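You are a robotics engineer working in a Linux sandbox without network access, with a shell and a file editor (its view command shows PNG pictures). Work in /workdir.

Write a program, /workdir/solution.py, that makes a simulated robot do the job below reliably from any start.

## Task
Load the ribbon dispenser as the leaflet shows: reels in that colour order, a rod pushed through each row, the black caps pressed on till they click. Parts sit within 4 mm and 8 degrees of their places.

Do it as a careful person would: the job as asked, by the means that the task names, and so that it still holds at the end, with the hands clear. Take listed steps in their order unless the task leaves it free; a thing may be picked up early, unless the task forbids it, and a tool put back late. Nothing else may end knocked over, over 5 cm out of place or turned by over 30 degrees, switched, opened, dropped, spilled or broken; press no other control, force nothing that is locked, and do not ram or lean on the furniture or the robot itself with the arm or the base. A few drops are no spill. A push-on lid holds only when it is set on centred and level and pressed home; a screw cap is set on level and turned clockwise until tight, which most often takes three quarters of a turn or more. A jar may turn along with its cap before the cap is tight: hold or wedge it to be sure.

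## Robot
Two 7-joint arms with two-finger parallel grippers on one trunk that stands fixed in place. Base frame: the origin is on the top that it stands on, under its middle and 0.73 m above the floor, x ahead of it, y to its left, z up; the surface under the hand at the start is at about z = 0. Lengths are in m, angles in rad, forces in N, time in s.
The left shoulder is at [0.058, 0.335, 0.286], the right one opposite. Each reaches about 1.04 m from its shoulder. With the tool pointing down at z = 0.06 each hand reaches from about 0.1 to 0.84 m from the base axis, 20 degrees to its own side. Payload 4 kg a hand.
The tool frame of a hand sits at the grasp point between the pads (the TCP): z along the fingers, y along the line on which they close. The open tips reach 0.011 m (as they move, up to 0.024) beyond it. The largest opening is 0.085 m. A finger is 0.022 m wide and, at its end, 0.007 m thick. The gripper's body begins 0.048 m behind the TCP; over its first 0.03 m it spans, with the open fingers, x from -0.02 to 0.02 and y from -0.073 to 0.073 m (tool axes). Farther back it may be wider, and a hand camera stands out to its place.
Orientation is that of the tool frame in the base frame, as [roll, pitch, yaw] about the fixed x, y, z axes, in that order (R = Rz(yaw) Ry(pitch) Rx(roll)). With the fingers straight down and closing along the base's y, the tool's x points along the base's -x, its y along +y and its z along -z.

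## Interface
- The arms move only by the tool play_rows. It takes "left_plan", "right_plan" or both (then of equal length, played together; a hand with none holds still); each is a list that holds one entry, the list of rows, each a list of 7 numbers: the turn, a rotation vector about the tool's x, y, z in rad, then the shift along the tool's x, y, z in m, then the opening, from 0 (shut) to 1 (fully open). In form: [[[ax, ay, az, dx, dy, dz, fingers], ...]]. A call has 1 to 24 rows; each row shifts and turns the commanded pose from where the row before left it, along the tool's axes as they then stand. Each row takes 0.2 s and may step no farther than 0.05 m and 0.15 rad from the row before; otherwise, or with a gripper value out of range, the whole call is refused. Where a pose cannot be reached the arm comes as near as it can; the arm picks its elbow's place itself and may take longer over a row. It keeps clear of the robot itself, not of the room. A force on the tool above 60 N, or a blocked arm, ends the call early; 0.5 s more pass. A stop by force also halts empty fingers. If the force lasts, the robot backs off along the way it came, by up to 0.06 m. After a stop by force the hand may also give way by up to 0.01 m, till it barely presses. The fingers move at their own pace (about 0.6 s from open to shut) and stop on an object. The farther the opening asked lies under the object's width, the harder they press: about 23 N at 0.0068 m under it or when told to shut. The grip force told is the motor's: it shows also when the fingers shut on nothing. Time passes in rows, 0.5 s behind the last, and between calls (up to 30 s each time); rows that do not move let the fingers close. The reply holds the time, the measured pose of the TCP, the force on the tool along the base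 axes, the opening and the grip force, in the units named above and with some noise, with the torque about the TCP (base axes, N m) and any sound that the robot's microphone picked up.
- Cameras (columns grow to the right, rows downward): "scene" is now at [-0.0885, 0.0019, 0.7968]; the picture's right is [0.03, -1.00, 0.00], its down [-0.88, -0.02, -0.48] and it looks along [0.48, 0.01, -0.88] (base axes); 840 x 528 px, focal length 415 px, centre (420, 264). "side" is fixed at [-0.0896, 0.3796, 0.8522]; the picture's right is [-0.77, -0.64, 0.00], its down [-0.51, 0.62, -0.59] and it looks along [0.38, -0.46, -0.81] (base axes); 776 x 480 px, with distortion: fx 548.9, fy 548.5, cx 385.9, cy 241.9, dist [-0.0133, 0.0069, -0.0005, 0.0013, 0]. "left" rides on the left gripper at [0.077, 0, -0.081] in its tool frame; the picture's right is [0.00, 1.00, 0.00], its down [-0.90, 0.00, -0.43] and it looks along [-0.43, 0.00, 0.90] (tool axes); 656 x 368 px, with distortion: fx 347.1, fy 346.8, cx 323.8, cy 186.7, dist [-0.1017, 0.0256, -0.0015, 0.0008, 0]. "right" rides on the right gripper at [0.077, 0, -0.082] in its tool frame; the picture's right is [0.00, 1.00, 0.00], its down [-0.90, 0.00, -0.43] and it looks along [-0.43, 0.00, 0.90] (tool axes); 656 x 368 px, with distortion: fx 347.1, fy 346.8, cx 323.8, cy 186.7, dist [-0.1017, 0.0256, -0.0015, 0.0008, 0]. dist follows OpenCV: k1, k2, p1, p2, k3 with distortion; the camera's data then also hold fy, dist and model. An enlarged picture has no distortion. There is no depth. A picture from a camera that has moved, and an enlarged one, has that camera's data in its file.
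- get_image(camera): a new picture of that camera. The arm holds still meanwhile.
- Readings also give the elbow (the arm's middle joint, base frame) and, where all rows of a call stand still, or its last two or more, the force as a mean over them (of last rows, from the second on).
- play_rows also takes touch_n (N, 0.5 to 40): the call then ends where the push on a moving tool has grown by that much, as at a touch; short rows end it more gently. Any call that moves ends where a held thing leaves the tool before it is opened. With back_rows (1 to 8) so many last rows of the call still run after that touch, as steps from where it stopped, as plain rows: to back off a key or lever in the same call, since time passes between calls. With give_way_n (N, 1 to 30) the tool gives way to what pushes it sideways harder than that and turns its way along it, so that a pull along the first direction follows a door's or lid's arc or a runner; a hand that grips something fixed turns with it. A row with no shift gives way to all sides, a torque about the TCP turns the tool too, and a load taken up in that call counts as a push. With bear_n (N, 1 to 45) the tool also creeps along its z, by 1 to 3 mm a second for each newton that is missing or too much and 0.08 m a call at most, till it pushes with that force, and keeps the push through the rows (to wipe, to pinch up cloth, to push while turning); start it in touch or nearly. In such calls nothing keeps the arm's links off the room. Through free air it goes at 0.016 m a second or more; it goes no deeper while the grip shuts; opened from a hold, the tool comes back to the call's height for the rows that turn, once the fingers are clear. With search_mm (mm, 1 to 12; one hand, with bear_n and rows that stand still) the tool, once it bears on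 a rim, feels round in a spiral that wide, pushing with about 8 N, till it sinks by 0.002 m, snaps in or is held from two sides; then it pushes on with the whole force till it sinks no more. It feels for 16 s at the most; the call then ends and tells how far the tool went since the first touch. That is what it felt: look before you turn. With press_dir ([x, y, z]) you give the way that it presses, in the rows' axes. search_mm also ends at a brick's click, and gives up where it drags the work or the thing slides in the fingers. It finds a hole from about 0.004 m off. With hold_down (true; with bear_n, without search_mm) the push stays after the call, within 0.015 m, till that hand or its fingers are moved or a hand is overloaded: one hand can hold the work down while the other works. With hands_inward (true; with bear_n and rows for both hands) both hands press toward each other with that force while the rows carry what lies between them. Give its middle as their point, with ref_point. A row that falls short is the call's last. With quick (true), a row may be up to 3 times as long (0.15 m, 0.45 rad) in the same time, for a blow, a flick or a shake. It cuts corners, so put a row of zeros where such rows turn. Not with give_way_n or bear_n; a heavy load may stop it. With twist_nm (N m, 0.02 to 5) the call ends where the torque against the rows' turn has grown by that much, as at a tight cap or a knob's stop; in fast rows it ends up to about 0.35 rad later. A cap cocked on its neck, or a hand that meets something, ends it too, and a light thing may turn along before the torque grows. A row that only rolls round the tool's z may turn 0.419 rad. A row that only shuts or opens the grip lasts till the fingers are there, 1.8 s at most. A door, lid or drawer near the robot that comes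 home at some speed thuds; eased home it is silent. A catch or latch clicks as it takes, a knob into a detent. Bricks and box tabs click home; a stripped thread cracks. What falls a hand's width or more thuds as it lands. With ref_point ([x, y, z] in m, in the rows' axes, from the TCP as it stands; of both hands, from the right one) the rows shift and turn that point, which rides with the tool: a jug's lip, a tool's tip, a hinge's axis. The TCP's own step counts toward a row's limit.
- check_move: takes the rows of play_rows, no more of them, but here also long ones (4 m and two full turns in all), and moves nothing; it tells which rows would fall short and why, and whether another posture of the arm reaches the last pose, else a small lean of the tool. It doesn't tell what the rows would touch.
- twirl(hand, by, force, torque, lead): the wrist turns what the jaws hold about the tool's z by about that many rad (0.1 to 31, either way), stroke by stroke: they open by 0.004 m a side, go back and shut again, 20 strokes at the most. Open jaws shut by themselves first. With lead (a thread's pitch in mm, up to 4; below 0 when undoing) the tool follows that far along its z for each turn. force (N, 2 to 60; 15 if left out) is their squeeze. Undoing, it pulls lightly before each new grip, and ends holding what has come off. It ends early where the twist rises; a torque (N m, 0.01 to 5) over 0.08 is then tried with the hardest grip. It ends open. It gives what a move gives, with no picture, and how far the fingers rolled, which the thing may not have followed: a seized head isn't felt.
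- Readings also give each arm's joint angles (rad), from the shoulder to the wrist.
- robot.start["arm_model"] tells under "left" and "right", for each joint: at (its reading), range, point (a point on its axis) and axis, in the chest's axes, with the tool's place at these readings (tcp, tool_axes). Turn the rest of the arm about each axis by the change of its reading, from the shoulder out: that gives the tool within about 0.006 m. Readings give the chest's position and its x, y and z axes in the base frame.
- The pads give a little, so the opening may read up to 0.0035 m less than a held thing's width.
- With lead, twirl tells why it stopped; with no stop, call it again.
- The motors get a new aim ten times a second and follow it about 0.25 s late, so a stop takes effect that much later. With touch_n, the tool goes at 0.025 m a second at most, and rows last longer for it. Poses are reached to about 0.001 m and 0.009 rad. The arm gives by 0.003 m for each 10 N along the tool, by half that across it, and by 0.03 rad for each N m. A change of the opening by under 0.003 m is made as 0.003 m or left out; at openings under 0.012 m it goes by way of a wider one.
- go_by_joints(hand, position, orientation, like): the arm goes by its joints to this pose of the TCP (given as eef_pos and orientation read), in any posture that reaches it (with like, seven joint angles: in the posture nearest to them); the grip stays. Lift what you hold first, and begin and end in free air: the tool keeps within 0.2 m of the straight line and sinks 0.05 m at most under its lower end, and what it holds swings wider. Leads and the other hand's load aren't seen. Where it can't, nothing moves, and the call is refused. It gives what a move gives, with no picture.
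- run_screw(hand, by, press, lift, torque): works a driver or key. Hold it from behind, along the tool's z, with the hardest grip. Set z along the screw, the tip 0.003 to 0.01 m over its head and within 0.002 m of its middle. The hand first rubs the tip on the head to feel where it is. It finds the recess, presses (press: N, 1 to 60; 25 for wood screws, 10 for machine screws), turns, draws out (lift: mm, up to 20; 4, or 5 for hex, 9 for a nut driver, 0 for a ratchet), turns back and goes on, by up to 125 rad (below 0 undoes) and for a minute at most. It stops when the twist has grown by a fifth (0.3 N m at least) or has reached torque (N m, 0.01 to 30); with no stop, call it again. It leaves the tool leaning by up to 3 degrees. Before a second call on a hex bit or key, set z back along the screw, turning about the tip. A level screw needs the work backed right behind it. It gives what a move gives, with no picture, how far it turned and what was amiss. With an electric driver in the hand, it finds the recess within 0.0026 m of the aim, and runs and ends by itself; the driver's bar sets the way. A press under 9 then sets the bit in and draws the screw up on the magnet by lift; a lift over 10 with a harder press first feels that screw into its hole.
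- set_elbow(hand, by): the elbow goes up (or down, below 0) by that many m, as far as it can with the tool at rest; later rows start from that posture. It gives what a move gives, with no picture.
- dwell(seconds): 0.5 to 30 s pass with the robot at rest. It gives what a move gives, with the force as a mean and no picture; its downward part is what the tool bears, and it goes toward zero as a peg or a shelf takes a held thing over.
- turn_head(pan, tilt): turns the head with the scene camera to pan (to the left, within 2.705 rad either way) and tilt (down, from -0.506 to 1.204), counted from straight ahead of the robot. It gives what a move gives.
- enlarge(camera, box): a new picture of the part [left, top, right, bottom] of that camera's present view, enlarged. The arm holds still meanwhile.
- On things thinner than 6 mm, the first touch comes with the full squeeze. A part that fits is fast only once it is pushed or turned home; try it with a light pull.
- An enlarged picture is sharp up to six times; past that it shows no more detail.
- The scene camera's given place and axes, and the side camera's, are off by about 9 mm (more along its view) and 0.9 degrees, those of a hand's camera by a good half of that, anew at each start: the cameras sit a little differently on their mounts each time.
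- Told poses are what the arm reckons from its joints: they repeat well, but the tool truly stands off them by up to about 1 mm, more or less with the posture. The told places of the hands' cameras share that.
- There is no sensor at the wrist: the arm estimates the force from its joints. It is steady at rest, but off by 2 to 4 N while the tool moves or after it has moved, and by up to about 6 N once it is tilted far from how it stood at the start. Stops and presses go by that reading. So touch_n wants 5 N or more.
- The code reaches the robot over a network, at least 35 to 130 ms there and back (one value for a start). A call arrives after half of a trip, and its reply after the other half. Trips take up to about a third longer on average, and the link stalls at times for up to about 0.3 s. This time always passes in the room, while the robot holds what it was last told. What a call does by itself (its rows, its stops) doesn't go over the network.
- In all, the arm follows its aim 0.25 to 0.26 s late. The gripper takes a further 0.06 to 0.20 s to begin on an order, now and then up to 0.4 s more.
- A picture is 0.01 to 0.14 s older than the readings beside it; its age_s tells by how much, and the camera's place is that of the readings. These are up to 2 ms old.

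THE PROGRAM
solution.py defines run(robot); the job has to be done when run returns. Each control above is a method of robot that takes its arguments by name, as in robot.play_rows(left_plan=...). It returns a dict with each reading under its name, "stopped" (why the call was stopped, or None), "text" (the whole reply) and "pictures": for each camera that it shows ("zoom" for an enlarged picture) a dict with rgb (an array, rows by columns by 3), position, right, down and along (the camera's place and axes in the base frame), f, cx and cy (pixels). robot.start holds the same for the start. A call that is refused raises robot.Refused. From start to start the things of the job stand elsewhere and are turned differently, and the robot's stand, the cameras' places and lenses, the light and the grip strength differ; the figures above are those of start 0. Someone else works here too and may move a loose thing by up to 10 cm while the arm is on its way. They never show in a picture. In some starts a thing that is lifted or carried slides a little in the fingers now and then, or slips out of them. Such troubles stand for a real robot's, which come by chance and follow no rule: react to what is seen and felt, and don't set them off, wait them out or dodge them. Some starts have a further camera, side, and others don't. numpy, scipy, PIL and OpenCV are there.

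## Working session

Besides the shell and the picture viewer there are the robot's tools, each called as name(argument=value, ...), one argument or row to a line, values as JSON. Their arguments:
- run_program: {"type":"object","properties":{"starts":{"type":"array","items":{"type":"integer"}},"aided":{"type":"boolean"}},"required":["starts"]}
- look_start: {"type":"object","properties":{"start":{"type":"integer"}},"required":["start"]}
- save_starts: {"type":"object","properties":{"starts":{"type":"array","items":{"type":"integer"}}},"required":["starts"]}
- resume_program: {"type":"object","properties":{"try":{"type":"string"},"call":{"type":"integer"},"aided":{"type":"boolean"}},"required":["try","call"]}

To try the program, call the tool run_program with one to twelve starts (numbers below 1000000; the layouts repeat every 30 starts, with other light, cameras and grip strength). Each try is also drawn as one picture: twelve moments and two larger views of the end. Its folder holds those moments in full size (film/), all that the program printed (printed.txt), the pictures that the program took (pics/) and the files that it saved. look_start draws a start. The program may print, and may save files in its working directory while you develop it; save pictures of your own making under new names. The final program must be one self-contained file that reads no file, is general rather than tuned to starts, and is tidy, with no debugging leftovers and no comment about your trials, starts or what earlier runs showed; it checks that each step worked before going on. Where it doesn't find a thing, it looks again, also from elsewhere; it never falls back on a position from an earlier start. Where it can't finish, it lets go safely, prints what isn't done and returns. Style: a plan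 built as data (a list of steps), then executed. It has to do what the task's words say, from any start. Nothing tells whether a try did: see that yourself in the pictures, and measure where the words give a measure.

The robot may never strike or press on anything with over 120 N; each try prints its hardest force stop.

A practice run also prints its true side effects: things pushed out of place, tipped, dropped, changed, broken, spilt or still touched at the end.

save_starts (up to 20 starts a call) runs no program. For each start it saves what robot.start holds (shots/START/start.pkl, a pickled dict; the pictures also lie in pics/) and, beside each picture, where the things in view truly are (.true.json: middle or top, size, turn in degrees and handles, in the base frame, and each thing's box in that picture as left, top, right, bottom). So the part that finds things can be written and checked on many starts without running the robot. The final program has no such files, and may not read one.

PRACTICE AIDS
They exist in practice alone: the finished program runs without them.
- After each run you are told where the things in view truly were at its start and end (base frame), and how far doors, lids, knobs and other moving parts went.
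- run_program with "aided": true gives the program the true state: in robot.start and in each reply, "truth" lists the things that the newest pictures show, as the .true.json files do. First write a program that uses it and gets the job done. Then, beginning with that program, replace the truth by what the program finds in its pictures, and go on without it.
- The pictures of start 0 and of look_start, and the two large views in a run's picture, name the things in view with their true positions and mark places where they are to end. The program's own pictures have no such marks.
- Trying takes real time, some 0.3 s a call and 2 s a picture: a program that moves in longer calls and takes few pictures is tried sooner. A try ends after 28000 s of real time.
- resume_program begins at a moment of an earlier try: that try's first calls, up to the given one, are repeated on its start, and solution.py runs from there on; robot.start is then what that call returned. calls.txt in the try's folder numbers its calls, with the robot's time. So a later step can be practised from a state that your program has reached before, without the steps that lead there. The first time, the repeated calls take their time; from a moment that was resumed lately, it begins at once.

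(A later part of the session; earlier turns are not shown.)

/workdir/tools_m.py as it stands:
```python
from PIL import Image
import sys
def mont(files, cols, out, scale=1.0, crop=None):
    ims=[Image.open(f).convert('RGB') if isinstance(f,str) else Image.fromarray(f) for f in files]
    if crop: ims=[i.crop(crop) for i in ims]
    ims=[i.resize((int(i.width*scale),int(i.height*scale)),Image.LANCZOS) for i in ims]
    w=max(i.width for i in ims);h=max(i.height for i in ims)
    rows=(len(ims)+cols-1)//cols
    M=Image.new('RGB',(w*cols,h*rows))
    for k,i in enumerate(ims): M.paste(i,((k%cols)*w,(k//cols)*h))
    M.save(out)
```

```bash
cd /workdir && cat parts/g_bench.py parts/c_dispenser.py
```

```text
# ---------------------------------------------------------------- the bench: seeing and getting about

HEAD_POSES = ((0, 1.1), (0.5, 1.0), (-0.5, 1.0), (0, 0.8))
# Views of the dispenser for each hand's camera: turn of the hand, height, and shift along x and y.
SURVEY_VIEWS = ((0, 0.12, 0, 0), (0.8, 0.09, 0, 0), (-0.8, 0.09, 0, 0), (0, 0.07, 0.05, 0), (0, 0.07, -0.05, 0))
ROBOT_BODY = np.array([box((-0.1, 0.08), (-0.055, 0.055), (0, 1))] +
                      [box((0, 0.115), (s * 0.275, s * 0.39), (0, 0.33)) for s in (1, -1)])
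AGREED = 0.35  # the share of the dispenser's edges that a fit has to find
CARRY_STEP, TRAVEL_HEIGHTS = 0.025, (0.11, 0.14, 0.19, 0.26, 0.34)


class Bench:
    """The robot and all that it knows of what stands before it."""

    def __init__(self, robot):
        self.robot, self.scene = robot, Camera("scene")
        self.arms = {side: Arm(robot, side) for side in ("left", "right")}
        self.overview = self.dispenser = self.leaflet = None
        self.parts, self.fitted, self.stands, self.misses = [], [], [], []

    def turn_head(self, pan, tilt):
        self.robot.turn_head(pan=pan, tilt=tilt)
        self.overview = View(self.robot.get_image(camera="scene")["pictures"]["scene"], self.scene)

    def zoom(self, point, half_width, wide=None):
        """An enlarged view round that point, by the camera of the wide view or else from the head."""
        wide = wide or self.overview
        half = wide.size * np.clip(half_width * wide.scale(point) / wide.size[0], 1 / 12, 1 / 2)
        middle = np.clip(wide.project(point), half, wide.size - half)
        reply = self.robot.enlarge(camera=wide.camera.name, box=np.r_[middle - half, middle + half].round(2).tolist())
        return View(reply["pictures"]["zoom"], wide.camera)

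    def look_at(self, arm, part):
        """A view of the part by the hand's camera, enlarged if it is a cap."""
        return self.zoom(part.centre, 0.055, arm.look()) if part.kind is CAP else arm.look()

    def ready_arms(self):
        for side in ("right", "left"):
            self.arms[side].get_ready()

    def find_dispenser(self):
        for head_pose in HEAD_POSES:
            self.turn_head(*head_pose)
            for guess in dispenser_guesses(self.overview):
                dispenser = Dispenser(guess)
                view = self.zoom(dispenser.at(AXLE_Z * Z), 0.16)
                if dispenser.fit([view], (0.012, 0.008, 0.004, 0.002, 0.001), 0.02) > 0.75 * AGREED:
                    self.dispenser = dispenser
                    return
        raise Trouble("the dispenser is nowhere to be seen")

    def calibrate_hand(self, arm):
        """Learns how a hand's camera sits and sees colours, and tells where it finds the dispenser."""
        self.make_way(arm)
        views = []
        for angle, height, x, y in SURVEY_VIEWS:
            target = self.dispenser.at([x, y, AXLE_Z])
            arm.go(arm.leaned(Pose(target + height * Z, turn(angle * Z) @ arm.rest.R), pivot=target), opening=WIDEST)
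            views.append(arm.look())
        trials = []
        for x, y in product((0, 0.025, -0.025), repeat=2):
            arm.camera.mount, trial = np.zeros(6), Dispenser(self.dispenser.place + [x, y, 0])
            trials.append((trial.fit_with_hand_camera(views), trial, arm.camera.mount))
            if trials[-1][0] > 0.6:
                break
        agreement, found, arm.camera.mount = max(trials, key=lambda trial: trial[0])
        if agreement < AGREED:
            raise Trouble(f"the {arm.side} camera's views of the dispenser don't agree")
        arm.camera.grey = found.grey(views)
        return found

    def calibrate(self):
        """Finds the dispenser, and with it as the target learns how each camera sits and sees colours."""
        self.make_way()
        self.find_dispenser()
        view = self.zoom(self.dispenser.at(AXLE_Z * Z), 0.16)
        ray = view.ray(view.project(self.dispenser.at(AXLE_Z * Z)))
        right, self.dispenser = [self.calibrate_hand(self.arms[side]) for side in ("right", "left")]
        if norm(right.at(0 * Z) - self.dispenser.at(0 * Z)) > 0.005:
            raise Trouble("the hands' cameras don't agree where the dispenser is")
        self.scene.mount[3:] += rotvec(swing(ray, self.dispenser.at(AXLE_Z * Z) - view.eye)) @ view.told_axes
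        if self.dispenser.fit([view], (0.004, 0.003, 0.002, 0.001, 0.001), 0, HEAD_MOUNT) < AGREED:
            raise Trouble("the head's view of the dispenser doesn't agree with the hands'")
        self.scene.grey = self.dispenser.grey([view])

    def read_leaflet(self):
        self.make_way()
        for head_pose in HEAD_POSES:
            if head_pose is not HEAD_POSES[0]:
                self.turn_head(*head_pose)
            self.leaflet = Leaflet(self.overview)
            colours = self.leaflet.read(self.zoom(self.leaflet.at(PATCHES).mean(0), 0.15))
            if colours:
                return colours
        raise Trouble("the leaflet's colours can't be made out")

    def track_dispenser(self):
        """Follows the dispenser, should the board have shifted."""
        before = self.dispenser.place
        view = self.zoom(self.dispenser.at(AXLE_Z * Z), 0.16)
        agreement = self.dispenser.fit([view], (0.002, 0.001, 0.001), 0.002)
        if agreement < AGREED:
            self.dispenser.place = before
            agreement = self.dispenser.fit([view], (0.02, 0.008, 0.004, 0.002, 0.001), 0.01)
        if agreement < AGREED or norm((self.dispenser.place - before) * [1, 1, 0.05]) < 0.0005:
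            self.dispenser.place = before
        return agreement >= AGREED

    def clearance(self, points, but=None):
        """How far the points keep from the table and all that is known to stand on it, but for one part."""
        things = [self.dispenser, self.leaflet, *(p for p in self.parts if p is not but and p.centre is not None)]
        low = points[points[:, 2] < points[:, 2].min() + 0.1]
        return min(points[:, 2].min(), box_distance(points, ROBOT_BODY).min(),
                   *(thing.distance(points if thing is self.leaflet else low).min() for thing in things if thing))

    def room(self, arm, pose, opening, but=None):
        return self.clearance(pose.at(hand_points(round(opening, 3))), but or arm.part)

    def travel(self, arm, goal, opening=None):
        """Takes the hand up, across at the lowest height that is free, and down to the goal."""
        for height in TRAVEL_HEIGHTS:
            across = arm.unwound(arm.aim.raised(height), goal.raised(height))
            rooms = [self.room(arm, pose, arm.opening) for pose in across[1:-1]]
            if arm.part:
                rooms += [self.clearance(arm.held(pose).points(), arm.part) for pose in across[1:-1]]
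            if min(rooms) > 0.005:
                break
        arm.go(*across, goal, step=CARRY_STEP if arm.part else 0.04, opening=opening)

    def make_way(self, worker=None):
        """Sends the other arm, or both, to rest."""
        for arm in self.arms.values():
            if arm is not worker and norm(arm.aim.p - arm.rest.p) > 0.01:
                arm.go(arm.aim.raised(0.16))
                self.travel(arm, arm.rest)

    def viewpoints(self, arm, point, distance):
        """Two free poses from which the hand's camera sees the point from different sides."""
        options = []
        for angle, tilt, farther in product(np.arange(-3, 3.1, 0.6), (0, 0.35, 0.7), (0, 0.05, 0.12)):
            R = turn(tilt * unit(np.cross(point, Z))) @ turn(angle * Z) @ arm.rest.R
            pose = Pose(point - R @ (CAMERA_SEAT + (distance + farther) * CAMERA_WAY), R)
            options.append((abs(abs(angle) - 0.6) + 3 * tilt + 15 * farther, arm.leaned(pose, pivot=point)))
        chosen = []
        for _, pose in sorted(options, key=lambda option: option[0]):
            sight = point - pose.at(CAMERA_SEAT)
            if (all(angle_between(sight, point - other.at(CAMERA_SEAT)) > 0.35 for other in chosen)
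                    and arm.reaches(pose) and self.room(arm, pose, WIDEST) > 0.01):
                chosen.append(pose)
                if len(chosen) == 2:
                    return sorted(chosen, key=lambda pose: norm(rotvec(pose.R.T @ arm.aim.R)))
        return []

    def odds(self, part, spot, view):
        """Nil off the table, on the leaflet's pictures and on the fingers; lower where something else stands."""
        uv = view.project(spot)
        sheet = np.float32(view.project(self.leaflet.at(SHEET_CORNERS)))
        if (not -0.1 < spot[0] < 0.75 or abs(spot[1]) > 0.8 or box_distance(spot[None], ROBOT_BODY)[0] < 0 or
                cv2.pointPolygonTest(sheet, uv.tolist(), False) > 0 or not view.inside(uv, 12) or
                view.camera is not self.scene and uv[1] > 0.65 * view.size[1]):
            return 0
        others = [self.leaflet, *(p for p in self.parts if p.colour != part.colour and p.centre is not None)]
        crowded = (abs(self.dispenser.local(spot)[:2]) < 0.085).all() or any(o.distance(spot) < 0.022 for o in others)
        return 0.75 if crowded else 1

    def trust(self, seen, part):
        """The match's score: nil if it is only another part, fitted already, and less where grips have failed."""
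        def near(other):
            return other is not part and other.colour == seen.colour and norm(other.centre - seen.centre) < 0.015

        return 0 if any(map(near, self.fitted)) else seen.score * 0.85 ** sum(map(near, self.misses))

    def sunk(self, seen, part):
        """Whether the match lies partly inside the table, the dispenser or a fitted part, as no real part can."""
        points = seen.points()
        points = points[~self.dispenser.hides(points)]
        things = [self.dispenser, *(other for other in self.fitted if other is not part)]
        return min(points[:, 2].min(), *(thing.distance(points).min() for thing in things)) < -0.0045

    def sightings(self, part, views):
        """Distinct places where the views may show the part, the likeliest first."""
        odds, found = partial(self.odds, part), []
        matches = [replace(seen, score=self.trust(seen, part))
                   for view in views for seen in part.sightings(view, odds, self.dispenser.hides)]
        for seen in sorted(matches, key=lambda seen: -seen.score):
            if seen.score > 0.7 * SURE and all(norm(seen.centre - other.centre) > 0.025 for other in found):
                found.append(seen)
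        return found

    def board_views(self):
        self.make_way()
        return [self.zoom(self.dispenser.at([0, y, LYING_Z]), 0.26) for y in (0.2, -0.2)]

    def survey(self, views, *kinds):
        """Notes where the views show the parts of these kinds that are still loose."""
        loose = [part for part in self.parts if part.kind in kinds and part not in self.fitted]
        for colour in dict.fromkeys(part.colour for part in loose):
            alike = [part for part in loose if part.colour == colour]
            found = [seen for seen in self.sightings(alike[0], views)[:len(alike)] if seen.score > SURE]
            for part, seen in zip_longest(alike, sorted(found, key=lambda seen: seen.centre @ (Y - X))):
                part.centre, part.axis = (seen.centre, seen.axis) if seen else (None, None)

    def inspect(self, part, guess, again=True):
        """Looks closely from two sides where the part is thought to be, and tells whether it is there."""
        arm, views = self.arms[part.kind.hand], []
        self.make_way(arm)
        for pose in self.viewpoints(arm, guess.centre, 0.16 + 1.1 * part.kind.reach):
            self.travel(arm, pose, WIDEST)
            views.append(self.look_at(arm, guess))
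        if not views:
            return False
        states = np.concatenate([poses_near(guess.centre, 0.007, guess.axis, 0.08),
                                 poses_near(guess.centre, 0.010, *((guess.axis, 0.2) if part.kind is ROD else ()))])
        seen = part.match(views, states, hider=self.dispenser.hides)
        if self.trust(seen, part) < SURE or self.sunk(seen, part):
            return again and any(self.inspect(part, other, False) for other in self.sightings(part, [arm.look()])[:1])
        for twin in self.parts:
            if twin.colour == part.colour and twin.centre is not None and seen.distance(twin.centre) < 0.008:
                twin.centre = None
        part.centre, part.axis = seen.centre, seen.axis
        return True

    def searches(self, kind):
        """Views of ever more of the table: from the head, and then from the hand."""
        arm, views = self.arms[kind.hand], self.board_views()
        self.survey(views, kind)
        yield views
        yield [self.zoom(np.array([x, y, 0]), 0.3) for x in (0.5, 0.15) for y in (0.45, 0, -0.45)]
        for x, y in product((0.25, 0.5), (0.2, -0.1, 0.45, -0.4)):
            self.make_way(arm)
            for pose in self.viewpoints(arm, np.array([x, -y * arm.inward[1], 0]), 0.4)[:1]:
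                self.travel(arm, pose, WIDEST)
                yield [arm.look()]

    def locate(self, part):
        """Finds the part exactly: where it was last seen, or else by searching."""
        if part.centre is not None and self.inspect(part, replace(part)):
            return
        for views in self.searches(part.kind):
            if any(self.inspect(part, seen, False) for seen in self.sightings(part, views)[:3]):
                return
        part.centre, self.misses = None, []
        raise Trouble(f"the {part} is nowhere to be seen")


# ---------------------------------------------------------------- the dispenser

BOARD_Z, WALL_Z, AXLE_Z = 0.012, 0.060, 0.042
ROW_X, PITCH, WALL_IN, WALL_OUT = 0.040, 0.0318, 0.063, 0.073
WALLS = [box((-0.07, 0.07), (s * WALL_IN, s * WALL_OUT), (BOARD_Z, WALL_Z)) for s in (1, -1)]
RAILS = [box((s * a, s * b), (-WALL_IN, WALL_IN), (BOARD_Z, 0.0284))
         for s in (1, -1) for a, b in ((0.0102, 0.0187), (0.062, 0.0706))]
DIVIDERS = [box((s * 0.0187, s * 0.0615), (k * PITCH - 0.0053, k * PITCH + 0.0053), (BOARD_Z, 0.0336))
            for s in (1, -1) for k in (-1, 0, 1)]
SOLIDS = np.array(WALLS + RAILS + DIVIDERS)
BOARD = box((-0.145, 0.125), (-0.35, 0.35), (-1, BOARD_Z))
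HAND_MOUNT, HEAD_MOUNT = (0.004, 0.008), (0.006, 0.01)  # how far a camera may be shifted and turned
EDGE_SPAN = 0.0025  # neighbouring edges lie farther apart than twice this


def top_edges(boxes, along_x, along_y):
    """Points on the upper edges of boxes, each with its edge's direction, clockwise from above."""
    return [(np.where(way, low + t * (high - low), [*corner[:2], high[2]]), sense * way)
            for low, high in boxes for way, count, senses in ((X, along_x, (-1, 1)), (Y, along_y, (1, -1)))
            for corner, sense in zip((low, high), senses) for t in (np.arange(count) + 1) / (count + 1)]


EDGE_POINTS, EDGE_WAYS = map(np.array, zip(*top_edges(WALLS, 18, 3), *top_edges(RAILS, 0, 14),
                                           *top_edges(DIVIDERS, 5, 0)))


class Dispenser:
    """Where the dispenser stands, as x, y and yaw."""

    def __init__(self, place):
        self.place = np.array(place, float)

    @property
    def axes(self):
        return turn(self.place[2] * Z)

    def at(self, local):
        return np.asarray(local) @ self.axes.T + flat(self.place)

    def local(self, points):
        return (points - flat(self.place)) @ self.axes

    @property
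    def way(self):
        """The direction in which the rods go in."""
        return self.axes[:, 1]

    def distance(self, points):
        return box_distance(self.local(points), np.array([*SOLIDS, BOARD]))

    def free_round(self, points):
        """How far the points keep from the dispenser, and within the edges of its board."""
        local = self.local(points)
        return min(box_distance(local, SOLIDS).min(), -box_distance(local - 0.5 * Z, BOARD[None]).max())

    def hides(self, points):
        """Which of the points lie on the axle of a row, past its first wall."""
        x, y, z = np.moveaxis(self.local(points), -1, 0)
        return (np.hypot(abs(x) - ROW_X, z - AXLE_Z) < 0.006) & (y > -WALL_OUT + 0.003) & (y < WALL_OUT + 0.025)

    def edges_in(self, view, span):
        """The model's edge points that the view should show, with the edges found near them."""
        points = self.at(EDGE_POINTS)
        uv = view.project(points)
        normal = unit(view.project(self.at(EDGE_POINTS + 1e-4 * EDGE_WAYS)) - uv)[:, ::-1] * [1, -1]
        shown = view.inside(uv, 5) & ~hidden(EDGE_POINTS, self.local(view.eye), SOLIDS)
        index = np.flatnonzero(shown)
        uv, normal, scale = uv[index], normal[index], view.scale(points.mean(0))
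        if span > EDGE_SPAN:
            shifts = plane_grid(0 * Z, X, Y, span, span, span / 15).reshape(-1, 1, 3)
            uv = view.best_outline(view.project(points[index] + shifts), normal, span * scale)
        offset, found = view.nearest_edges(uv, normal, max(2, min(span, EDGE_SPAN) * scale))
        return index[found], (uv + offset[:, None] * normal)[found], normal[found], len(index)

    def adjust(self, views, edges, place_sigma, mount_sigma, outlier):
        """Moves the place, and the mount of the views' camera, onto the edges. Tells what is left over."""
        camera = views[0].camera
        sigma = np.r_[place_sigma, place_sigma, 5 * place_sigma, np.repeat(mount_sigma, 3)]
        first, step = np.r_[self.place, camera.mount], np.zeros(9)
        prior = np.r_[0, 0, 0, camera.mount] / (sigma + 1e-12) * (sigma > 0)

        def misses(x):
            self.place, camera.mount = np.split(first + x * sigma, [3])
            return np.concatenate([((v.project(self.at(EDGE_POINTS[i])) - uv) * n).sum(1) / v.scale(flat(self.place))
                                   for v, (i, uv, n, _) in zip(views, edges)])

        miss = misses(step)
        slope = np.array([(misses(1e-3 * e) - miss) / 1e-3 for e in np.eye(9)]).T
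        for _ in range(8):
            weight = 1 / (1 + ((miss + slope @ step) / outlier) ** 2) / 0.0004 ** 2
            step = -np.linalg.solve(slope.T @ (slope * weight[:, None]) + np.eye(9), slope.T @ (weight * miss) + prior)
        return abs(misses(step))

    def fit(self, views, spans, place_sigma, mount_sigma=(0, 0)):
        """Fits to the edges found within ever smaller spans. Tells what share of them agree."""
        for span in spans:
            edges = [self.edges_in(view, span) for view in views]
            miss = self.adjust(views, edges, place_sigma, mount_sigma, span / 4)
        return np.sum(miss < 0.0006) / max(40, sum(shown for *_, shown in edges))

    def fit_with_hand_camera(self, views):
        """Like fit. Each of the arm's poses is a little off, so each view's edges are picked by a fit of its own."""
        self.fit(views, (0.024, 0.012, 0.012, 0.006, 0.006), 0.02, HAND_MOUNT)
        for _ in range(2):
            edges = []
            for view in views:
                alone = Dispenser(self.place)
                alone.fit([view], (0.004, 0.002, 0.002, 0.001), 0.003)
                edges.append(alone.edges_in(view, 0.001))
            miss = self.adjust(views, edges, 0.02, HAND_MOUNT, 0.002)
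        return np.sum(miss < 0.001) / max(40, sum(shown for *_, shown in edges))

    def grey(self, views):
        """The colour in which these views show the grey tops of the walls."""
        points = self.at([[x, y, WALL_Z] for x in np.linspace(-0.06, 0.06, 13) for y in (-0.068, 0.068)])
        values = [sample(v.rgb, uv)[v.inside(uv)] for v in views for uv in [v.project(points)]]
        return np.median(np.concatenate(values), 0) + 1


def dispenser_guesses(view):
    """Places where the view shows two pale bars as long and as far apart as the walls."""
    pale, cell, found = np.log(blur(view.rgb.min(2), 0.7) + 10), 0.002, []
    for yaw in np.radians(np.arange(-45, 46, 3)):
        grid = plane_grid(np.array([0.38, 0, WALL_Z]), heading(yaw), heading(yaw + np.pi / 2), 0.45, 0.6, cell)
        top = sample(pale, view.project(grid))
        ridge = np.tanh(top - np.maximum(np.roll(top, 9, 1), np.roll(top, -9, 1)))
        beyond = cv2.blur(ridge, (3, 9))
        bar = cv2.blur(ridge, (3, 69)) - 0.1 * (np.roll(beyond, 41, 0) + np.roll(beyond, -41, 0))
        score = np.minimum(np.roll(bar, 34, 1), np.roll(bar, -34, 1))
        found += [(value, *grid[row, column, :2], yaw) for value, row, column in peaks(score, 3, 25)]
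    guesses = []
    for _, *place in sorted(found, reverse=True):
        if all(norm(np.subtract(place, other)[:2]) > 0.05 for other in guesses):
            guesses.append(place)
    return guesses[:3]
```

```bash
cd /workdir && cat parts/b_view.py parts/d_parts.py parts/e_leaflet.py; cat dbg.py ed.py; ls runs | tail -8
```

```text
# ---------------------------------------------------------------- pictures

def sample(image, uv):
    """Bilinear values of an image at pixel places of any shape; zero outside it."""
    points = np.asarray(uv, np.float32).reshape(-1, 2)
    grid = np.resize(points, (len(points) // 1024 + 1, 1024, 2))
    values = cv2.remap(image, grid, None, cv2.INTER_LINEAR)
    return values.reshape(-1, *image.shape[2:])[:len(points)].reshape(uv.shape[:-1] + image.shape[2:])


def blur(image, sigma):
    return cv2.GaussianBlur(image, (0, 0), sigma)


def peaks(score, count, apart):
    """The highest places of a map as (value, row, column), at least so many cells apart."""
    score, found = score.copy(), []
    for _ in range(count):
        row, column = np.unravel_index(np.argmax(score), score.shape)
        found.append((score[row, column], row, column))
        cv2.circle(score, (int(column), int(row)), apart, float(score.min()), -1)
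    return found


def climb(score, states, spread, levels, tidy=lambda states: states):
    """Improves the best of many states by random steps, ever smaller on ever sharper pictures."""
    for coarseness, keep in levels:
        values = score(states, coarseness)
        best = np.argsort(-values)[:keep]
        states, values = states[best], values[best]
        shape = (len(states), max(6, 400 // len(states)))
        for _ in range(6):
            steps = RANDOM.normal(size=(*shape, len(spread))) * RANDOM.uniform(0.2, 1.3, (*shape, 1))
            tries = tidy((states[:, None] + coarseness * spread * steps).reshape(-1, len(spread)))
            scores = np.column_stack([values, score(tries, coarseness).reshape(shape)])
            tries = np.concatenate([states[:, None], tries.reshape(*shape, -1)], 1)
            states, values = tries[np.arange(len(states)), scores.argmax(1)], scores.max(1)
    return states[np.argmax(values)], values.max()


# Colours as (red against blue, green against both) in logarithms, counted from a dull grey,
# and the least share of that which is left in shade or sheen.
DULL = np.array([0.03, -0.08])
RIBBONS = {"red": (0.47, -0.35), "orange": (0.69, 0.11), "yellow": (0.63, 0.36), "green": (-0.15, 0.51),
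           "teal": (-0.66, 0.42), "blue": (-0.68, 0.04), "purple": (-0.30, -0.28), "pink": (0.08, -0.22)}
PALETTE = {**{name: (tint, 0.7) for name, tint in RIBBONS.items()},
           "wood": ((0.27, 0.09), 0.9), "table": ((0.08, 0.08), 0), "board": ((-0.12, 0), 0)}


def colour_tables():
    """For each colour, how likely it is at each place of the plane of tints."""
    tints = np.stack(np.meshgrid(*[np.linspace(-2, 2, 401)] * 2), -1)
    odds = {}
    for name, (tint, least) in PALETTE.items():
        share = np.clip(tints @ tint / np.dot(tint, tint), least, 1.8 if name in RIBBONS else 1.2)
        odds[name] = (1 + (norm(tints - share[..., None] * tint) / 0.08) ** 2) ** -4
    return {name: np.float32(value / sum(odds.values())) for name, value in odds.items()}


COLOURS = colour_tables()


@dataclass
class Camera:
    """What is learnt about a camera: how it sits off its told place, and its picture of grey."""
    name: str
    mount: np.ndarray = field(default_factory=lambda: np.zeros(6))
    grey: np.ndarray = field(default_factory=lambda: np.ones(3))


class View:
    """One picture, freed of distortion, and the geometry of the camera that took it."""

    def __init__(self, picture, camera):
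        self.camera = camera
        self.told_eye = np.array(picture["position"], float)
        u, _, vt = np.linalg.svd(np.array([picture[k] for k in ("right", "down", "along")], float).T)
        self.told_axes = u @ vt
        self.focal = float(picture["f"])
        self.centre = np.array([picture["cx"], picture["cy"]], float) - 0.5
        self.rgb = np.asarray(picture["rgb"], np.float32)
        if np.any(picture.get("dist", 0)):
            told, plain = (np.array([[self.focal, 0, self.centre[0]], [0, f, self.centre[1]], [0, 0, 1]])
                           for f in (picture["fy"], self.focal))
            self.rgb = cv2.undistort(self.rgb, told, np.array(picture["dist"], float), None, plain)
        self.tone = blur(np.sqrt(self.rgb + 4), 0.9)
        self.size = np.array(self.rgb.shape[1::-1])

    @property
    def eye(self):
        return self.told_eye + self.told_axes @ self.camera.mount[:3]

    @property
    def axes(self):
        return self.told_axes @ turn(self.camera.mount[3:])

    def project(self, points):
        local = (points - self.eye) @ self.axes
        return local[..., :2] / np.maximum(local[..., 2:], 0.005) * self.focal + self.centre

    def ray(self, uv):
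        return unit(self.axes @ [*(uv - self.centre) / self.focal, 1])

    def on_level(self, uv, z):
        ray = self.ray(uv)
        return self.eye + ray * (z - self.eye[2]) / min(ray[2], -0.01)

    def crisp_edges(self, point, spread):
        """Thin edges as vectors at twice their normal's angle, without soft shadows and the board's lines.

        Those lines are taken to spread by that many pixels in the picture.
        """
        size = 2 * int(0.00055 * self.scale(point) + spread / 2 + 0.5) + 1
        tone = cv2.morphologyEx(self.tone, cv2.MORPH_OPEN, np.ones((size, size), np.uint8))
        slopes = [cv2.Sobel(tone, -1, *order) / 8 for order in ((1, 0), (0, 1))]
        ridge = cv2.Canny(*(np.int16(100 * slope) for slope in slopes), 5, 10, L2gradient=True) > 0
        gx, gy = (slope - blur(slope, 3) for slope in slopes)
        doubled = np.dstack([(gx * gx - gy * gy).sum(2), 2 * (gx * gy).sum(2)])
        return doubled * (ridge / (norm(doubled) + 0.03))[..., None]

    def likeness(self, colour, point):
        """Up to 1, how much each pixel has that colour. Black is what is darker than its surroundings there."""
        light = np.log((blur(self.rgb, 1.0) + 3) / np.float32(self.camera.grey))
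        tint = light @ np.float32([[2 ** -0.5, -6 ** -0.5], [0, 2 * 6 ** -0.5], [-2 ** -0.5, -6 ** -0.5]]) - DULL
        shade = light.max(2)
        if colour != "black":
            return sample(COLOURS[colour], 200 + 100 * tint) * np.clip(shade + 2.6, 0, 1)
        shrink = min(1, 500 / self.scale(point))
        small = cv2.resize(np.uint8(np.clip(160 + 40 * shade, 0, 255)), None, fx=shrink, fy=shrink)
        around = (np.float32(cv2.resize(cv2.medianBlur(small, 31), tuple(self.size))) - 160) / 40
        coloured = (1 - sample(COLOURS["table"] + COLOURS["board"], 200 + 100 * tint)) * np.clip(shade + 2, 0, 1)
        return np.clip((around - shade - 0.05) / 0.5, 0, 1) - 2 * coloured

    def inside(self, uv, margin=3):
        return ((uv >= margin) & (uv <= self.size - 1 - margin)).all(-1)

    def scale(self, point):
        """Pixels per metre at that point."""
        return self.focal / ((point - self.eye) @ self.axes[:, 2])

    def best_outline(self, outlines, normal, span):
        """Of many outlines of a bright thing, spread over that span, the one that fits best."""
        light, out = blur(self.tone.mean(2), max(1, span / 20)), max(1.5, span / 12) * normal
        drop = sample(light, outlines - out) - sample(light, outlines + out)
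        return outlines[np.argmax((np.tanh(drop) * self.inside(outlines, 6)).sum(1))]

    def nearest_edges(self, uv, normal, span):
        """For each place, the offset of the best edge along its normal, and whether there is one."""
        steps = np.arange(-span - 1, span + 1.01, 0.5)
        tangent = normal[:, ::-1] * [-1, 1]
        line = uv[:, None] + steps[:, None] * normal[:, None]
        profile = sum(sample(self.tone, line + k * tangent[:, None]) for k in range(-2, 3)) / 5
        slope, steps = norm(profile[:, 2:] - profile[:, :-2]), steps[1:-1]
        best = np.clip(np.argmax(slope * np.exp(-0.5 * (steps / span) ** 2), 1), 1, len(steps) - 2)
        a, b, c = (slope[np.arange(len(uv)), best + k] for k in (-1, 0, 1))
        offset = steps[best] + 0.25 * np.clip((a - c) / np.minimum(a - 2 * b + c, -1e-6), -2, 2)
        return offset, (b >= np.maximum(a, c)) & (b > 0.2)


def plane_grid(origin, u, v, half_u, half_v, cell):
    """Points of a plane, rows along u and columns along v."""
    a, b = np.arange(-half_u, half_u, cell), np.arange(-half_v, half_v, cell)
    return origin + a[:, None, None] * u + b[None, :, None] * v


# ---------------------------------------------------------------- reels, rods and caps

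@dataclass(frozen=True)
class Kind:
    """A sort of part, turned about its axis. The axis points to a rod's tip and out of a cap's bore."""
    name: str
    hand: str
    bodies: tuple  # cylinders: radius, from, to, and the count of points on each side line
    width: float  # where it is gripped
    opening: float  # of the fingers, to go round it
    depth: float  # of its axis beyond the TCP
    grips: tuple  # places along the axis to grip it by, the best first
    spots: int  # how many spots of its colour are tried in a picture
    bevels: tuple = (0, 0)  # of its ends
    rings: tuple = ()  # circles on its ends: radius and place along the axis
    bands: tuple = ()  # circles round its flank, likewise

    @property
    def reach(self):
        return max(np.hypot(radius, end) for radius, *ends, _ in self.bodies for end in ends)


ROD_TIP, ROD_NECK, ROD_END, CAP_END, RIBBON_RADIUS = 0.0915, -0.0675, -0.0915, 0.009, 0.023
REEL = Kind("reel", "left", ((0.024, -0.010, 0.010, 3),), 0.048, 0.066, 0.013, (0, 0.005, -0.005), 4,
            rings=tuple(product((0.0065, 0.012, 0.017), (0.010, -0.010))), bands=((0.024, 0.0085), (0.024, -0.0085)))
ROD = Kind("rod", "right", ((0.004, ROD_NECK, ROD_TIP, 16), (0.010, ROD_END, ROD_NECK, 5)),
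           0.008, 0.020, 0.019, (-0.0085, -0.025, -0.045, 0.010), 12, bevels=(0.001, 0.001))
CAP = Kind("cap", "left", ((0.0099, -CAP_END, CAP_END, 7),), 0.0195, 0.034, 0.020, (-0.005, 0, 0.005), 16,
           bevels=(0.0015, 0.0005), rings=((0.0042, CAP_END),))
LYING_Z = 0.028
SURE, UNSEEN = 0.4, 0.55  # the score of a match that is trusted, and of a piece of shaft that can't be seen
ROUGH = ((0.003, 40), (0.0015, 12), (0.0007, 3))
EXACT = ((0.003, 120), (0.0015, 60), (0.0008, 30), (0.0004, 8), (0.0002, 2))


class Outline:
    """The edges of a kind of part as one view would show them, for many poses at once."""

    def __init__(self, kind, colour, view, point, hider=None):
        self.view, self.scale, self.layers = view, view.scale(point), {}
        self.hider = hider if kind is ROD else None
        self.image = np.dstack([view.crisp_edges(point, 4 if kind is CAP else 0), view.likeness(colour, point)])
        self.colour_weight = 0.15 if kind is CAP else 0.3
        rows = []  # place along the axis, radius, angle from the eye, length, body, facing, on the flank, side line

        def circle(radius, along, body, facing, on_flank, count):
            rows.extend((along, radius, angle, 2 * np.pi * radius / count, body, facing, on_flank, 0)
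                        for angle in round_of(count))

        for body, (radius, start, end, count) in enumerate(kind.bodies):
            straight = end - start - sum(kind.bevels)
            rows += [(start + kind.bevels[0] + straight * (k + 0.5) / count, min(radius, RIBBON_RADIUS), side * np.pi / 2,
                      straight / count, body, 0, 0, 1) for k in range(count) for side in (1, -1)]
            for along, facing, bevel in zip((start, end), (-1, 1), kind.bevels):
                circle(radius - bevel, along, body, facing, 1, 22 if radius > 0.005 else 6)
        for radius, along in kind.rings:
            circle(radius, along, 0, np.sign(along), 0, 10)
        for radius, along in kind.bands:
            circle(radius, along, 0, 0, 1, 22)
        self.along, self.radius, angle, self.length, body, self.facing, on_flank, side = np.float32(rows).T
        self.on_flank, self.side, self.cos = on_flank > 0, side > 0, np.cos(angle)
        self.middle = np.float32([(start + end) / 2 for _, start, end, _ in kind.bodies])[body.astype(int)]
        self.bodies = np.float32(body[:, None] == range(len(kind.bodies)))
        self.girth = np.float32([np.pi * radius + 2 * (end - start) for radius, start, end, _ in kind.bodies])
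        self.points = np.column_stack([self.along, self.radius * self.cos, self.radius * np.sin(angle)])
        self.ways = np.column_stack([side, -np.sin(angle) * (1 - side), self.cos * (1 - side)])

    def trace(self, states):
        """Pixel places, outward normals and bodies' middles; weights as an edge and as a bound."""
        centre = np.float32((states[:, :3] - self.view.eye) @ self.view.axes)
        axis = np.float32(states[:, 3:] @ self.view.axes)
        eye_along = -(centre * axis).sum(1, keepdims=True)
        to_eye = -centre - eye_along * axis
        axes = np.stack([axis, unit(to_eye), np.cross(axis, unit(to_eye))], 1)
        points, ways = centre[:, None] + self.points @ axes, self.ways @ axes
        middle = centre[:, None] + self.middle[:, None] * axis[:, None]
        xy, middle = (p[..., :2] / np.maximum(p[..., 2:], 0.005) for p in (points, middle))
        normal = (ways[..., :2] - xy * ways[..., 2:])[..., ::-1] * np.float32([1, -1])
        stretch = norm(normal) + 1e-6
        normal *= (np.sign((normal * (xy - middle)).sum(-1)) / stretch)[..., None]
        face = (eye_along - self.along) * self.facing / norm(centre)[:, None]
        flank = self.on_flank & (self.cos * norm(to_eye)[:, None] > self.radius)
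        edge = np.where(flank | self.side, 1, np.clip(4 * face, 0, 1) * np.where(self.on_flank, 1, 0.7))
        bound = self.on_flank & (self.facing != 0) & ((face > 0) != flank) | self.side
        uv, middle = (p * self.view.focal + np.float32(self.view.centre) for p in (xy, middle))
        weight = self.length * np.minimum(stretch, 1) * self.view.inside(uv, 4)
        return uv, normal, middle, edge * weight, bound * weight

    def score(self, states, coarseness):
        """From about 0 to 1, how well the picture bears out each pose by its edges and its colour."""
        width = max(0.8, 0.6 * max(coarseness, 0.0004) * self.scale)
        if coarseness not in self.layers:
            layer = blur(self.image, width)
            layer[..., :2] *= 2.5 * width
            layer[..., :2] /= np.maximum(1, norm(layer[..., :2]))[..., None]
            self.layers[coarseness] = layer
        uv, normal, middle, edge, bound = self.trace(states)
        gap = (1.5 * width + 0.0005 * self.scale) * normal
        on, inner, outer, core = (sample(self.layers[coarseness], places) for places in
                                  (uv, uv - gap, uv + gap, (uv + middle) / 2))
        x, y = np.moveaxis(normal, -1, 0)
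        aligned = np.maximum(on[..., 0] * (x * x - y * y) + on[..., 1] * 2 * x * y, 0)
        coloured = ((inner + core) / 2 - outer)[..., 2]
        if self.hider:
            unseen = self.hider(states[:, None, :3] + self.along[:, None] * states[:, None, 3:]) & (self.radius < 0.005)
            aligned[unseen] = coloured[unseen] = UNSEEN
        edges = (aligned * edge) @ self.bodies / (edge @ self.bodies + 0.4 * self.girth)
        colour = (coloured * bound) @ self.bodies / (bound @ self.bodies + 0.1 * self.girth)
        by_body = 1.3 * (1 - self.colour_weight) * edges + self.colour_weight * colour
        return (by_body.mean(1) + by_body.min(1)) / 2


def round_of(count):
    return (np.arange(count) + 0.5) * 2 * np.pi / count


def with_unit_axes(states):
    return np.column_stack([states[:, :3], unit(states[:, 3:])])


def lying(states):
    """The poses, kept to the heights at which a part can lie."""
    return np.column_stack([states[:, :2], np.clip(states[:, 2], 0.008, 0.07), unit(states[:, 3:])])


@dataclass(eq=False)
class Part:
    """One reel, rod or cap, and where it was last seen."""
    kind: Kind
    colour: str
    centre: np.ndarray = None
    axis: np.ndarray = None
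    score: float = 0.0

    def __str__(self):
        return f"{self.colour} {self.kind.name}"

    def at(self, along):
        return self.centre + along * self.axis

    def distance(self, points):
        along = (points - self.centre) @ self.axis
        across = norm(points - self.centre - along[..., None] * self.axis)
        outs = [np.stack([across - radius, np.maximum(start - along, along - end)], -1)
                for radius, start, end, _ in self.kind.bodies]
        return np.min([norm(np.maximum(out, 0)) + np.minimum(out.max(-1), 0) for out in outs], 0)

    def points(self):
        """Points all over its surface."""
        local = [(along, radius * np.cos(angle), radius * np.sin(angle)) for radius, start, end, count in self.kind.bodies
                 for along in np.linspace(start, end, count) for angle in round_of(12)]
        return self.centre + np.array(local) @ frame(self.axis, RANDOM.normal(size=3)).T

    def match(self, views, states, tidy=with_unit_axes, levels=EXACT, hider=None):
        """The part as these views show it, sought from those poses."""
        outlines = [Outline(self.kind, self.colour, view, states[:, :3].mean(0), hider) for view in views]
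        seen = self.best_match(outlines, states, tidy, levels)
        if self.kind is CAP and sum(seen.bore_evidence(view) for view in views) < 0:
            seen.axis = -seen.axis
        return seen

    def best_match(self, outlines, states, tidy, levels):
        state, score = climb(lambda states, coarseness: np.mean([o.score(states, coarseness) for o in outlines], 0),
                             tidy(states), np.repeat([1, 1.3 / self.kind.reach], 3), levels, tidy)
        return Part(self.kind, self.colour, state[:3], state[3:], score)

    def bore_evidence(self, view):
        """Above zero where the view shows a cap's dark bore on its axis' end, or a blank face on the other."""
        facing = unit(view.eye - self.centre) @ self.axis
        face, across = self.at(np.copysign(CAP_END, facing)), frame(self.axis, view.eye - self.centre)[:, 1:]
        ring = np.array([heading(angle)[:2] for angle in round_of(16)]) @ across.T
        bore, rim = (np.median(sample(view.rgb.mean(2), view.project(face + radius * ring))) + 3
                     for radius in (0.002, 0.0072))
        return facing * abs(facing) * np.clip(np.log(rim / bore) - 0.2, -0.25, 0.25)

    def sightings(self, view, odds, hider):
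        """Matches at the likeliest spots of one view, weighed by the odds that it lies there."""
        outline, found = Outline(self.kind, self.colour, view, view.on_level(view.size / 2, LYING_Z), hider), []
        size, likeness = self.kind.bodies[-1][0] * outline.scale / 2, np.maximum(outline.image[..., 2], 0)
        spots = [(value * odds(spot, view) ** 3, *spot)
                 for value, row, column in peaks(blur(likeness, size) - blur(likeness, 3 * size), 50, int(3 * size))
                 for spot in [view.on_level(np.array([column, row]), LYING_Z)] if value > 0.08]
        for value, *spot in sorted(spots, reverse=True)[:self.kind.spots]:
            if value > 0:
                states = poses_near(np.array(spot), 0.008, count=2500)
                if self.kind is ROD:
                    states[:, 3:] = unit(flat(states[:, 3:])) + 0.04 * Z
                    states[:, :3] -= (ROD_NECK + ROD_END) / 2 * states[:, 3:]
                seen = self.best_match([outline], states, lying, ROUGH)
                centre = view.on_level(view.project(seen.centre), LYING_Z)
                found.append(replace(seen, centre=centre, score=seen.score * odds(centre, view)))
        return found


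def poses_near(centre, spread, axis=None, wobble=0.0, count=3000):
    """Random poses round a place, turned any way unless an axis is given."""
    axes = RANDOM.normal(size=(count, 3))
    return np.column_stack([centre + spread * RANDOM.normal(size=(count, 3)),
                            axes if axis is None else axis + wobble * axes])


# ---------------------------------------------------------------- the leaflet

SHEET_HALF, SHEET_HEIGHT, SHEET_LEAN, STAND_DEPTH = 0.21, 0.297, 0.52, 0.2
# On the sheet, to the right of its middle and up from its foot: the reels of its view from above.
PATCHES = np.array([(0.1574 - 0.0229 * k, up) for up in (0.0923, 0.035) for k in range(4)])
SHEET_CORNERS = np.array([(-SHEET_HALF, 0), (SHEET_HALF, 0), (SHEET_HALF, SHEET_HEIGHT), (-SHEET_HALF, SHEET_HEIGHT)])


def on_sheet(places, marks):
    """Points of the sheet for each of its places: x and y of its foot's middle, yaw and lean."""
    x, y, yaw, lean = places.T[..., None]
    right, up = marks.T
    back = up * np.sin(lean)
    return np.stack([x + back * np.cos(yaw) + right * np.sin(yaw), y + back * np.sin(yaw) - right * np.cos(yaw),
                     up * np.cos(lean)], -1)


class Leaflet:
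    """The leaflet on its stand, found as a pale sheet in a view."""

    def __init__(self, view):
        pale, scale = np.log(view.rgb.min(2) + 10), view.scale(0.5 * X)
        pale = cv2.morphologyEx(pale, cv2.MORPH_CLOSE, np.ones((7, 7), np.uint8))
        sides = np.roll(SHEET_CORNERS, -1, 0) - SHEET_CORNERS
        border = np.concatenate([SHEET_CORNERS + t * sides for t in np.linspace(0.04, 0.96, 12)])
        outward = np.tile(unit(sides)[:, ::-1] * [1, -1], (12, 1))

        def score(places, coarseness):
            light, gap = blur(pale, max(0.7, 0.5 * coarseness * scale)), (0.002 + coarseness) * outward
            inner, outer = (view.project(on_sheet(places, marks)) for marks in (border - gap, border + gap))
            return (np.tanh(5 * (sample(light, inner) - sample(light, outer))) * view.inside(outer)).mean(1)

        places = RANDOM.uniform([0.3, -0.5, -0.5, SHEET_LEAN], [0.7, 0.5, 0.5, SHEET_LEAN], (8000, 4))
        self.place, self.score = climb(score, places, np.array([1, 1, 4, 2]),
                                       ((0.02, 40), (0.01, 20), (0.005, 5), (0.002, 2), (0.001, 1)))

    def at(self, marks):
        return on_sheet(self.place, np.asarray(marks))

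    def distance(self, points):
        x, y, z = np.moveaxis((points - flat(self.place[:3])) @ turn(self.place[2] * Z), -1, 0)
        lean = self.place[3]
        return np.max([z * np.sin(lean) - x * np.cos(lean), abs(y) - SHEET_HALF, x - STAND_DEPTH,
                       z - SHEET_HEIGHT * np.cos(lean)], 0)

    def read(self, view):
        """The colours in the order of loading: the far row from the right, then the near row."""
        likeness = [view.likeness(colour, self.at(PATCHES).mean(0)) for colour in RIBBONS]
        readings = []
        for shift in np.arange(-0.008, 0.0081, 0.002):
            uv = view.project(np.array([self.at(PATCHES + (shift + right, up))
                                        for right in (-0.004, 0, 0.004) for up in (-0.008, 0, 0.008)]))
            shares = np.array([sample(image, uv).mean(0) for image in likeness]).T
            patch, colour = linear_sum_assignment(shares, maximize=True)
            readings.append((shares[patch, colour].min(), [list(RIBBONS)[k] for k in colour]))
        least, colours = max(readings)
        return colours if least > 0.3 else None


from core import *
from tools_m import mont
def draw(part,view,size=260,like=False,pad=1.5):
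    o=Outline(part.kind,part.colour,view,part.centre); uv,n,m,sh,bo=o.trace(np.r_[part.centre,part.axis][None])
    c=view.project(part.centre); r=part.kind.reach*view.scale(part.centre)*(pad if part.kind.name!='rod' else 1.1); k=size/2/r
    M=np.array([[k,0,size/2-k*c[0]],[0,k,size/2-k*c[1]]])
    src=np.dstack([norm(o.image[...,:2])*400]*2+[o.image[...,2]*255]) if like else 255*(view.rgb/255)**.75
    im=np.ascontiguousarray(np.clip(cv2.warpAffine(np.float32(src),M,(size,size),flags=cv2.INTER_CUBIC),0,255).astype(np.uint8))
    for p,s,b in zip(uv[0],sh[0],bo[0]):
        if s: cv2.circle(im,tuple(int(x*16) for x in M@[*p,1]),16,(0,255,0) if b else (255,255,0),-1,cv2.LINE_AA,4)
    return im
import json,pickle,glob
from PIL import Image
from functools import lru_cache
@lru_cache(None)
def callmap(run):
    L=[l.split() for l in open(f'/workdir/runs/{run}/calls.txt') if l.strip()[:1].isdigit()]
    F=sorted((f for f in glob.glob(f'/workdir/runs/{run}/pics/*.png') if not f.split('/')[-1].startswith('000_')),key=lambda f:int(f.split('/')[-1].split('_')[0]))
    N=[int(l[0]) for l in L if l[3] in('get_image','enlarge')]; assert len(F)>=len(N)-1,(len(F),len(N))
    return dict(zip(N,F))
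def pic(run,n):
    f=callmap(run)[n]; d=json.load(open(f[:-3]+'json')); d['rgb']=np.array(Image.open(f).convert('RGB')); return d
KINDS=dict(reel=REEL,rod=ROD,cap=CAP)
def recs(run): return pickle.load(open(f'/workdir/runs/{run}/records.pkl','rb'))
def views_of(run,r): return [View(pic(run,n[0]),Camera(n[1],m,g)) for n,m,g in r['views']]
def seen_of(r): return Part(KINDS[r['kind']],r['colour'],*r['seen'])
np.set_printoptions(precision=1,suppress=True,linewidth=200)
def edit(p,*pairs):
    p='/workdir/'+p; s=open(p).read()
    for a,b in pairs:
        assert s.count(a)==1,(p,a,s.count(a))
        s=s.replace(a,b)
    open(p,'w').write(s)
def between(p,a,b,new):
    p='/workdir/'+p; s=open(p).read(); assert s.count(a)==1,(a,s.count(a)); i=s.index(a); j=s.index(b,i+1) if b else len(s)
    open(p,'w').write(s[:i]+new+s[j:])
018_start15
018_start16
018_start17
018_start18
018_start20
019_start1
019_start11
019_start17
```

```bash
cd /workdir && for s in 17 11; do echo == $s; awk '/STEP black cap of the near/{p=1} p' runs/019_start$s/log.txt | cut -c1-190 | head -48; done; ls runs/019_start17/film | head -20
```

```text
== 17
STEP black cap of the near row try 1 call 268 t 451.0 real 418 cpu 81
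   inspect [271, 274] black cap score 0.67 at [171.4 157.8  21.3] axis [0.01, -1.0, 0.04] err [-0.6 -1.2 -0.7] true yaw 0.0 tilt 90
   feel left 277 calls 1 True [0.3 0.  0.2] F [ 1.3  1.  -0.2] w 34.3
   fit [280] scene 0.60 [284.3 -21.1   0.8] ([0.285, -0.019, 0.036], -90.0)
   feel right 283 calls 1 True [-0.6  0.1 -0.6] F [1.9 2.3 0.4] w 0.0
   feel right 284 calls 1 True [ 0.6 -3.2  0.3] F [2.5 2.  1.5] w 0.0
   check_hold [286] black cap score 0.56 at [244.4  80.5  42.8] axis [0.0, -1.0, 0.02] err [-0.6 -2.5  0.8] true yaw -25.0 tilt 88
   feel left 288 calls 1 True [-0.1  2.1 -0. ] F [2.7 6.1 0.6] w 19.2
   squeeze 2 False 9.1 -3.9 y 65.0 -134.9
   squeeze 2 False 10.3 -8.2 y 64.9 -134.6
   squeeze 2 False 13.2 -14.4 y 64.8 -134.3
   squeeze 2 False 17.1 -17.5 y 64.7 -134.2
   squeeze 2 False 20.4 -22.9 y 64.6 -134.0
   squeeze 2 False 23.4 -28.3 y 64.5 -133.9
   squeeze 2 False 26.6 -34.9 y 64.5 -133.8
   squeeze 2 False 29.7 -40.1 y 64.5 -133.5
   squeeze 2 False 32.7 -45.2 y 64.5 -133.4
   squeeze 2 False 34.2 -50.0 y 64.5 -133.3
   squeeze 2 False 35.0 -55.7 y 64.5 -133.1
   call 300 heard None stopped stopped in row 2 (right hand): the force on the tool passed its limit at 60 N (the readings are from after the stop); the commanded pose is now the measured on
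   squeeze 2 False 4.4 -3.4 y 65.2 -133.7
   squeeze 2 False 8.3 -9.2 y 65.0 -133.5
   squeeze 2 False 10.1 -11.5 y 64.9 -133.4
   squeeze 2 False 12.9 -16.6 y 64.9 -133.2
   squeeze 2 False 15.9 -22.2 y 64.8 -133.0
   squeeze 0 False 4.4 -5.9 y 64.9 -133.4
   squeeze -25 False 2.0 2.6 y 88.6 -157.5
PRINT black cap of the near row: the cap didn't click
   fit [314] scene 0.56 [284.  -20.8   0.8] 
   shows_done 315 scene yellow reel True 0.68 0.71
   shows_done 315 scene orange reel True 0.62 0.63
   shows_done 315 scene red reel True 0.72 0.76
   shows_done 315 scene pink reel True 0.76 0.79
   shows_done 315 scene purple reel True 0.69 0.69
   shows_done 315 scene blue reel True 0.71 0.72
   shows_done 315 scene teal reel True 0.76 0.77
   shows_done 315 scene green reel True 0.77 0.81
   shows_done 315 scene wood rod True 0.5 0.51
   shows_done 315 scene wood rod True 0.49 0.5
   shows_done 315 scene black cap True 0.51 0.56
STEP black cap of the near row try 2 call 315 t 522.5 real 533 cpu 90
   inspect [318, 321] black cap score 0.49 at [244.   67.8  41.4] axis [0.0, 0.96, 0.3] err [0.  1.8 0.4] true yaw 0.0 tilt 90
   feel left 323 calls 1 True [ 0.2  0.2 -0.2] F [1.7 2.1 1.5] w 0.0
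   feel right 325 calls 1 True [0.1 0.4 0.1] F [2.7 1.1 4.3] w 0.0
   feel right 326 calls 1 True [ 1.  -3.3 -0.2] F [ 0.9 -0.8  0.1] w 0.0
   feel left 327 calls 1 True [-0.5  1.8 -0.2] F [1.2 6.2 0.8] w 0.0
   squeeze 2 False 11.5 -9.1 y 89.6 -136.0
   squeeze 2 False 15.5 -11.5 y 89.3 -135.8
== 11
STEP black cap of the near row try 1 call 264 t 456.7 real 417 cpu 80
   inspect [267, 270] black cap score 0.72 at [171.5 160.1  20.4] axis [-0.01, -1.0, 0.04] err [-0.5  1.1 -1.6] true yaw 0.0 tilt 90
   feel left 273 calls 1 True [ 0.  -0.3  0.3] F [-0.8 -0.2 -0.3] w 33.9
   fit [276] scene 0.57 [284.7 -18.7  -0.6] ([0.285, -0.019, 0.036], -90.0)
PRINT black cap of the near row: the black cap needs a better grip
   feel left 279 calls 3 False [-0.4  0.5  9.5] F [ 2.3  0.7 -0.6] w 19.1
   fit [286] scene 0.58 [284.7 -18.8  -0.8] 
   shows_done 287 scene yellow reel True 0.62 0.63
   shows_done 287 scene orange reel True 0.61 0.65
   shows_done 287 scene red reel True 0.74 0.75
   shows_done 287 scene pink reel True 0.73 0.75
   shows_done 287 scene purple reel True 0.64 0.63
   shows_done 287 scene blue reel True 0.71 0.7
   shows_done 287 scene teal reel True 0.75 0.79
   shows_done 287 scene green reel True 0.76 0.78
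   shows_done 287 scene wood rod True 0.44 0.46
   shows_done 287 scene wood rod True 0.5 0.51
   shows_done 287 scene black cap True 0.5 0.54
STEP black cap of the near row try 2 call 287 t 501.1 real 467 cpu 91
   inspect [290, 293] black cap score 0.65 at [ 302.  -228.1   20.5] axis [-0.02, -1.0, 0.04] err [-0.   0.9 -1.5] true yaw 180.0 tilt 90
   feel left 296 calls 1 True [ 0.2  0.  -0.4] F [-0.8  0.9  0.1] w 34.5
   fit [299] scene 0.58 [284.7 -18.7  -1. ] ([0.285, -0.019, 0.036], -90.0)
   feel right 302 calls 1 True [-0.   0.6  0.6] F [ 1.5  0.4 -0.5] w 0.0
   feel right 303 calls 1 True [ 0.1 -5.1  1.1] F [ 2.4 -0.8  0.7] w 0.0
   check_hold [305] black cap score 0.59 at [246.4  82.5  42.7] axis [-0.01, -1.0, 0.01] err [ 0.4  0.5 -0.3] true yaw -173.0 tilt 88
   feel left 307 calls 1 True [ 0.2  2.1 -0.6] F [ 2.4  2.4 -0.5] w 20.0
   squeeze 2 False 6.0 -5.8 y 70.2 -134.6
   squeeze 2 False 10.1 -9.1 y 70.1 -134.1
   squeeze 2 False 12.1 -12.3 y 69.9 -134.0
   call 311 heard snap stopped None
   squeeze 2 True 16.6 -16.5 y 69.1 -133.8
   squeeze 0 True 0.3 -3.3 y 69.5 -133.9
   squeeze -25 True -0.2 0.7 y 93.5 -158.0
   shows_done 318 left black cap False 0.35 0.51
PRINT black cap of the near row: the black cap isn't seen in its place
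   fit [323] scene 0.57 [284.6 -18.7  -1.3] 
   shows_done 324 scene yellow reel True 0.61 0.62
   shows_done 324 scene orange reel True 0.64 0.67
   shows_done 324 scene red reel True 0.74 0.74
   shows_done 324 scene pink reel True 0.73 0.75
   shows_done 324 scene purple reel True 0.63 0.64
   shows_done 324 scene blue reel True 0.68 0.67
   shows_done 324 scene teal reel True 0.74 0.74
   shows_done 324 scene green reel True 0.74 0.76
   shows_done 324 scene wood rod True 0.46 0.48
   shows_done 324 scene wood rod True 0.49 0.51
   shows_done 324 scene black cap True 0.51 0.53
   shows_done 324 scene black cap True 0.48 0.56
00_0s.png
01_26s.png
02_49s.png
03_89s.png
04_114s.png
05_151s.png
06_190s.png
07_244s.png
08_305s.png
09_378s.png
10_477s.png
11_572s.png
```

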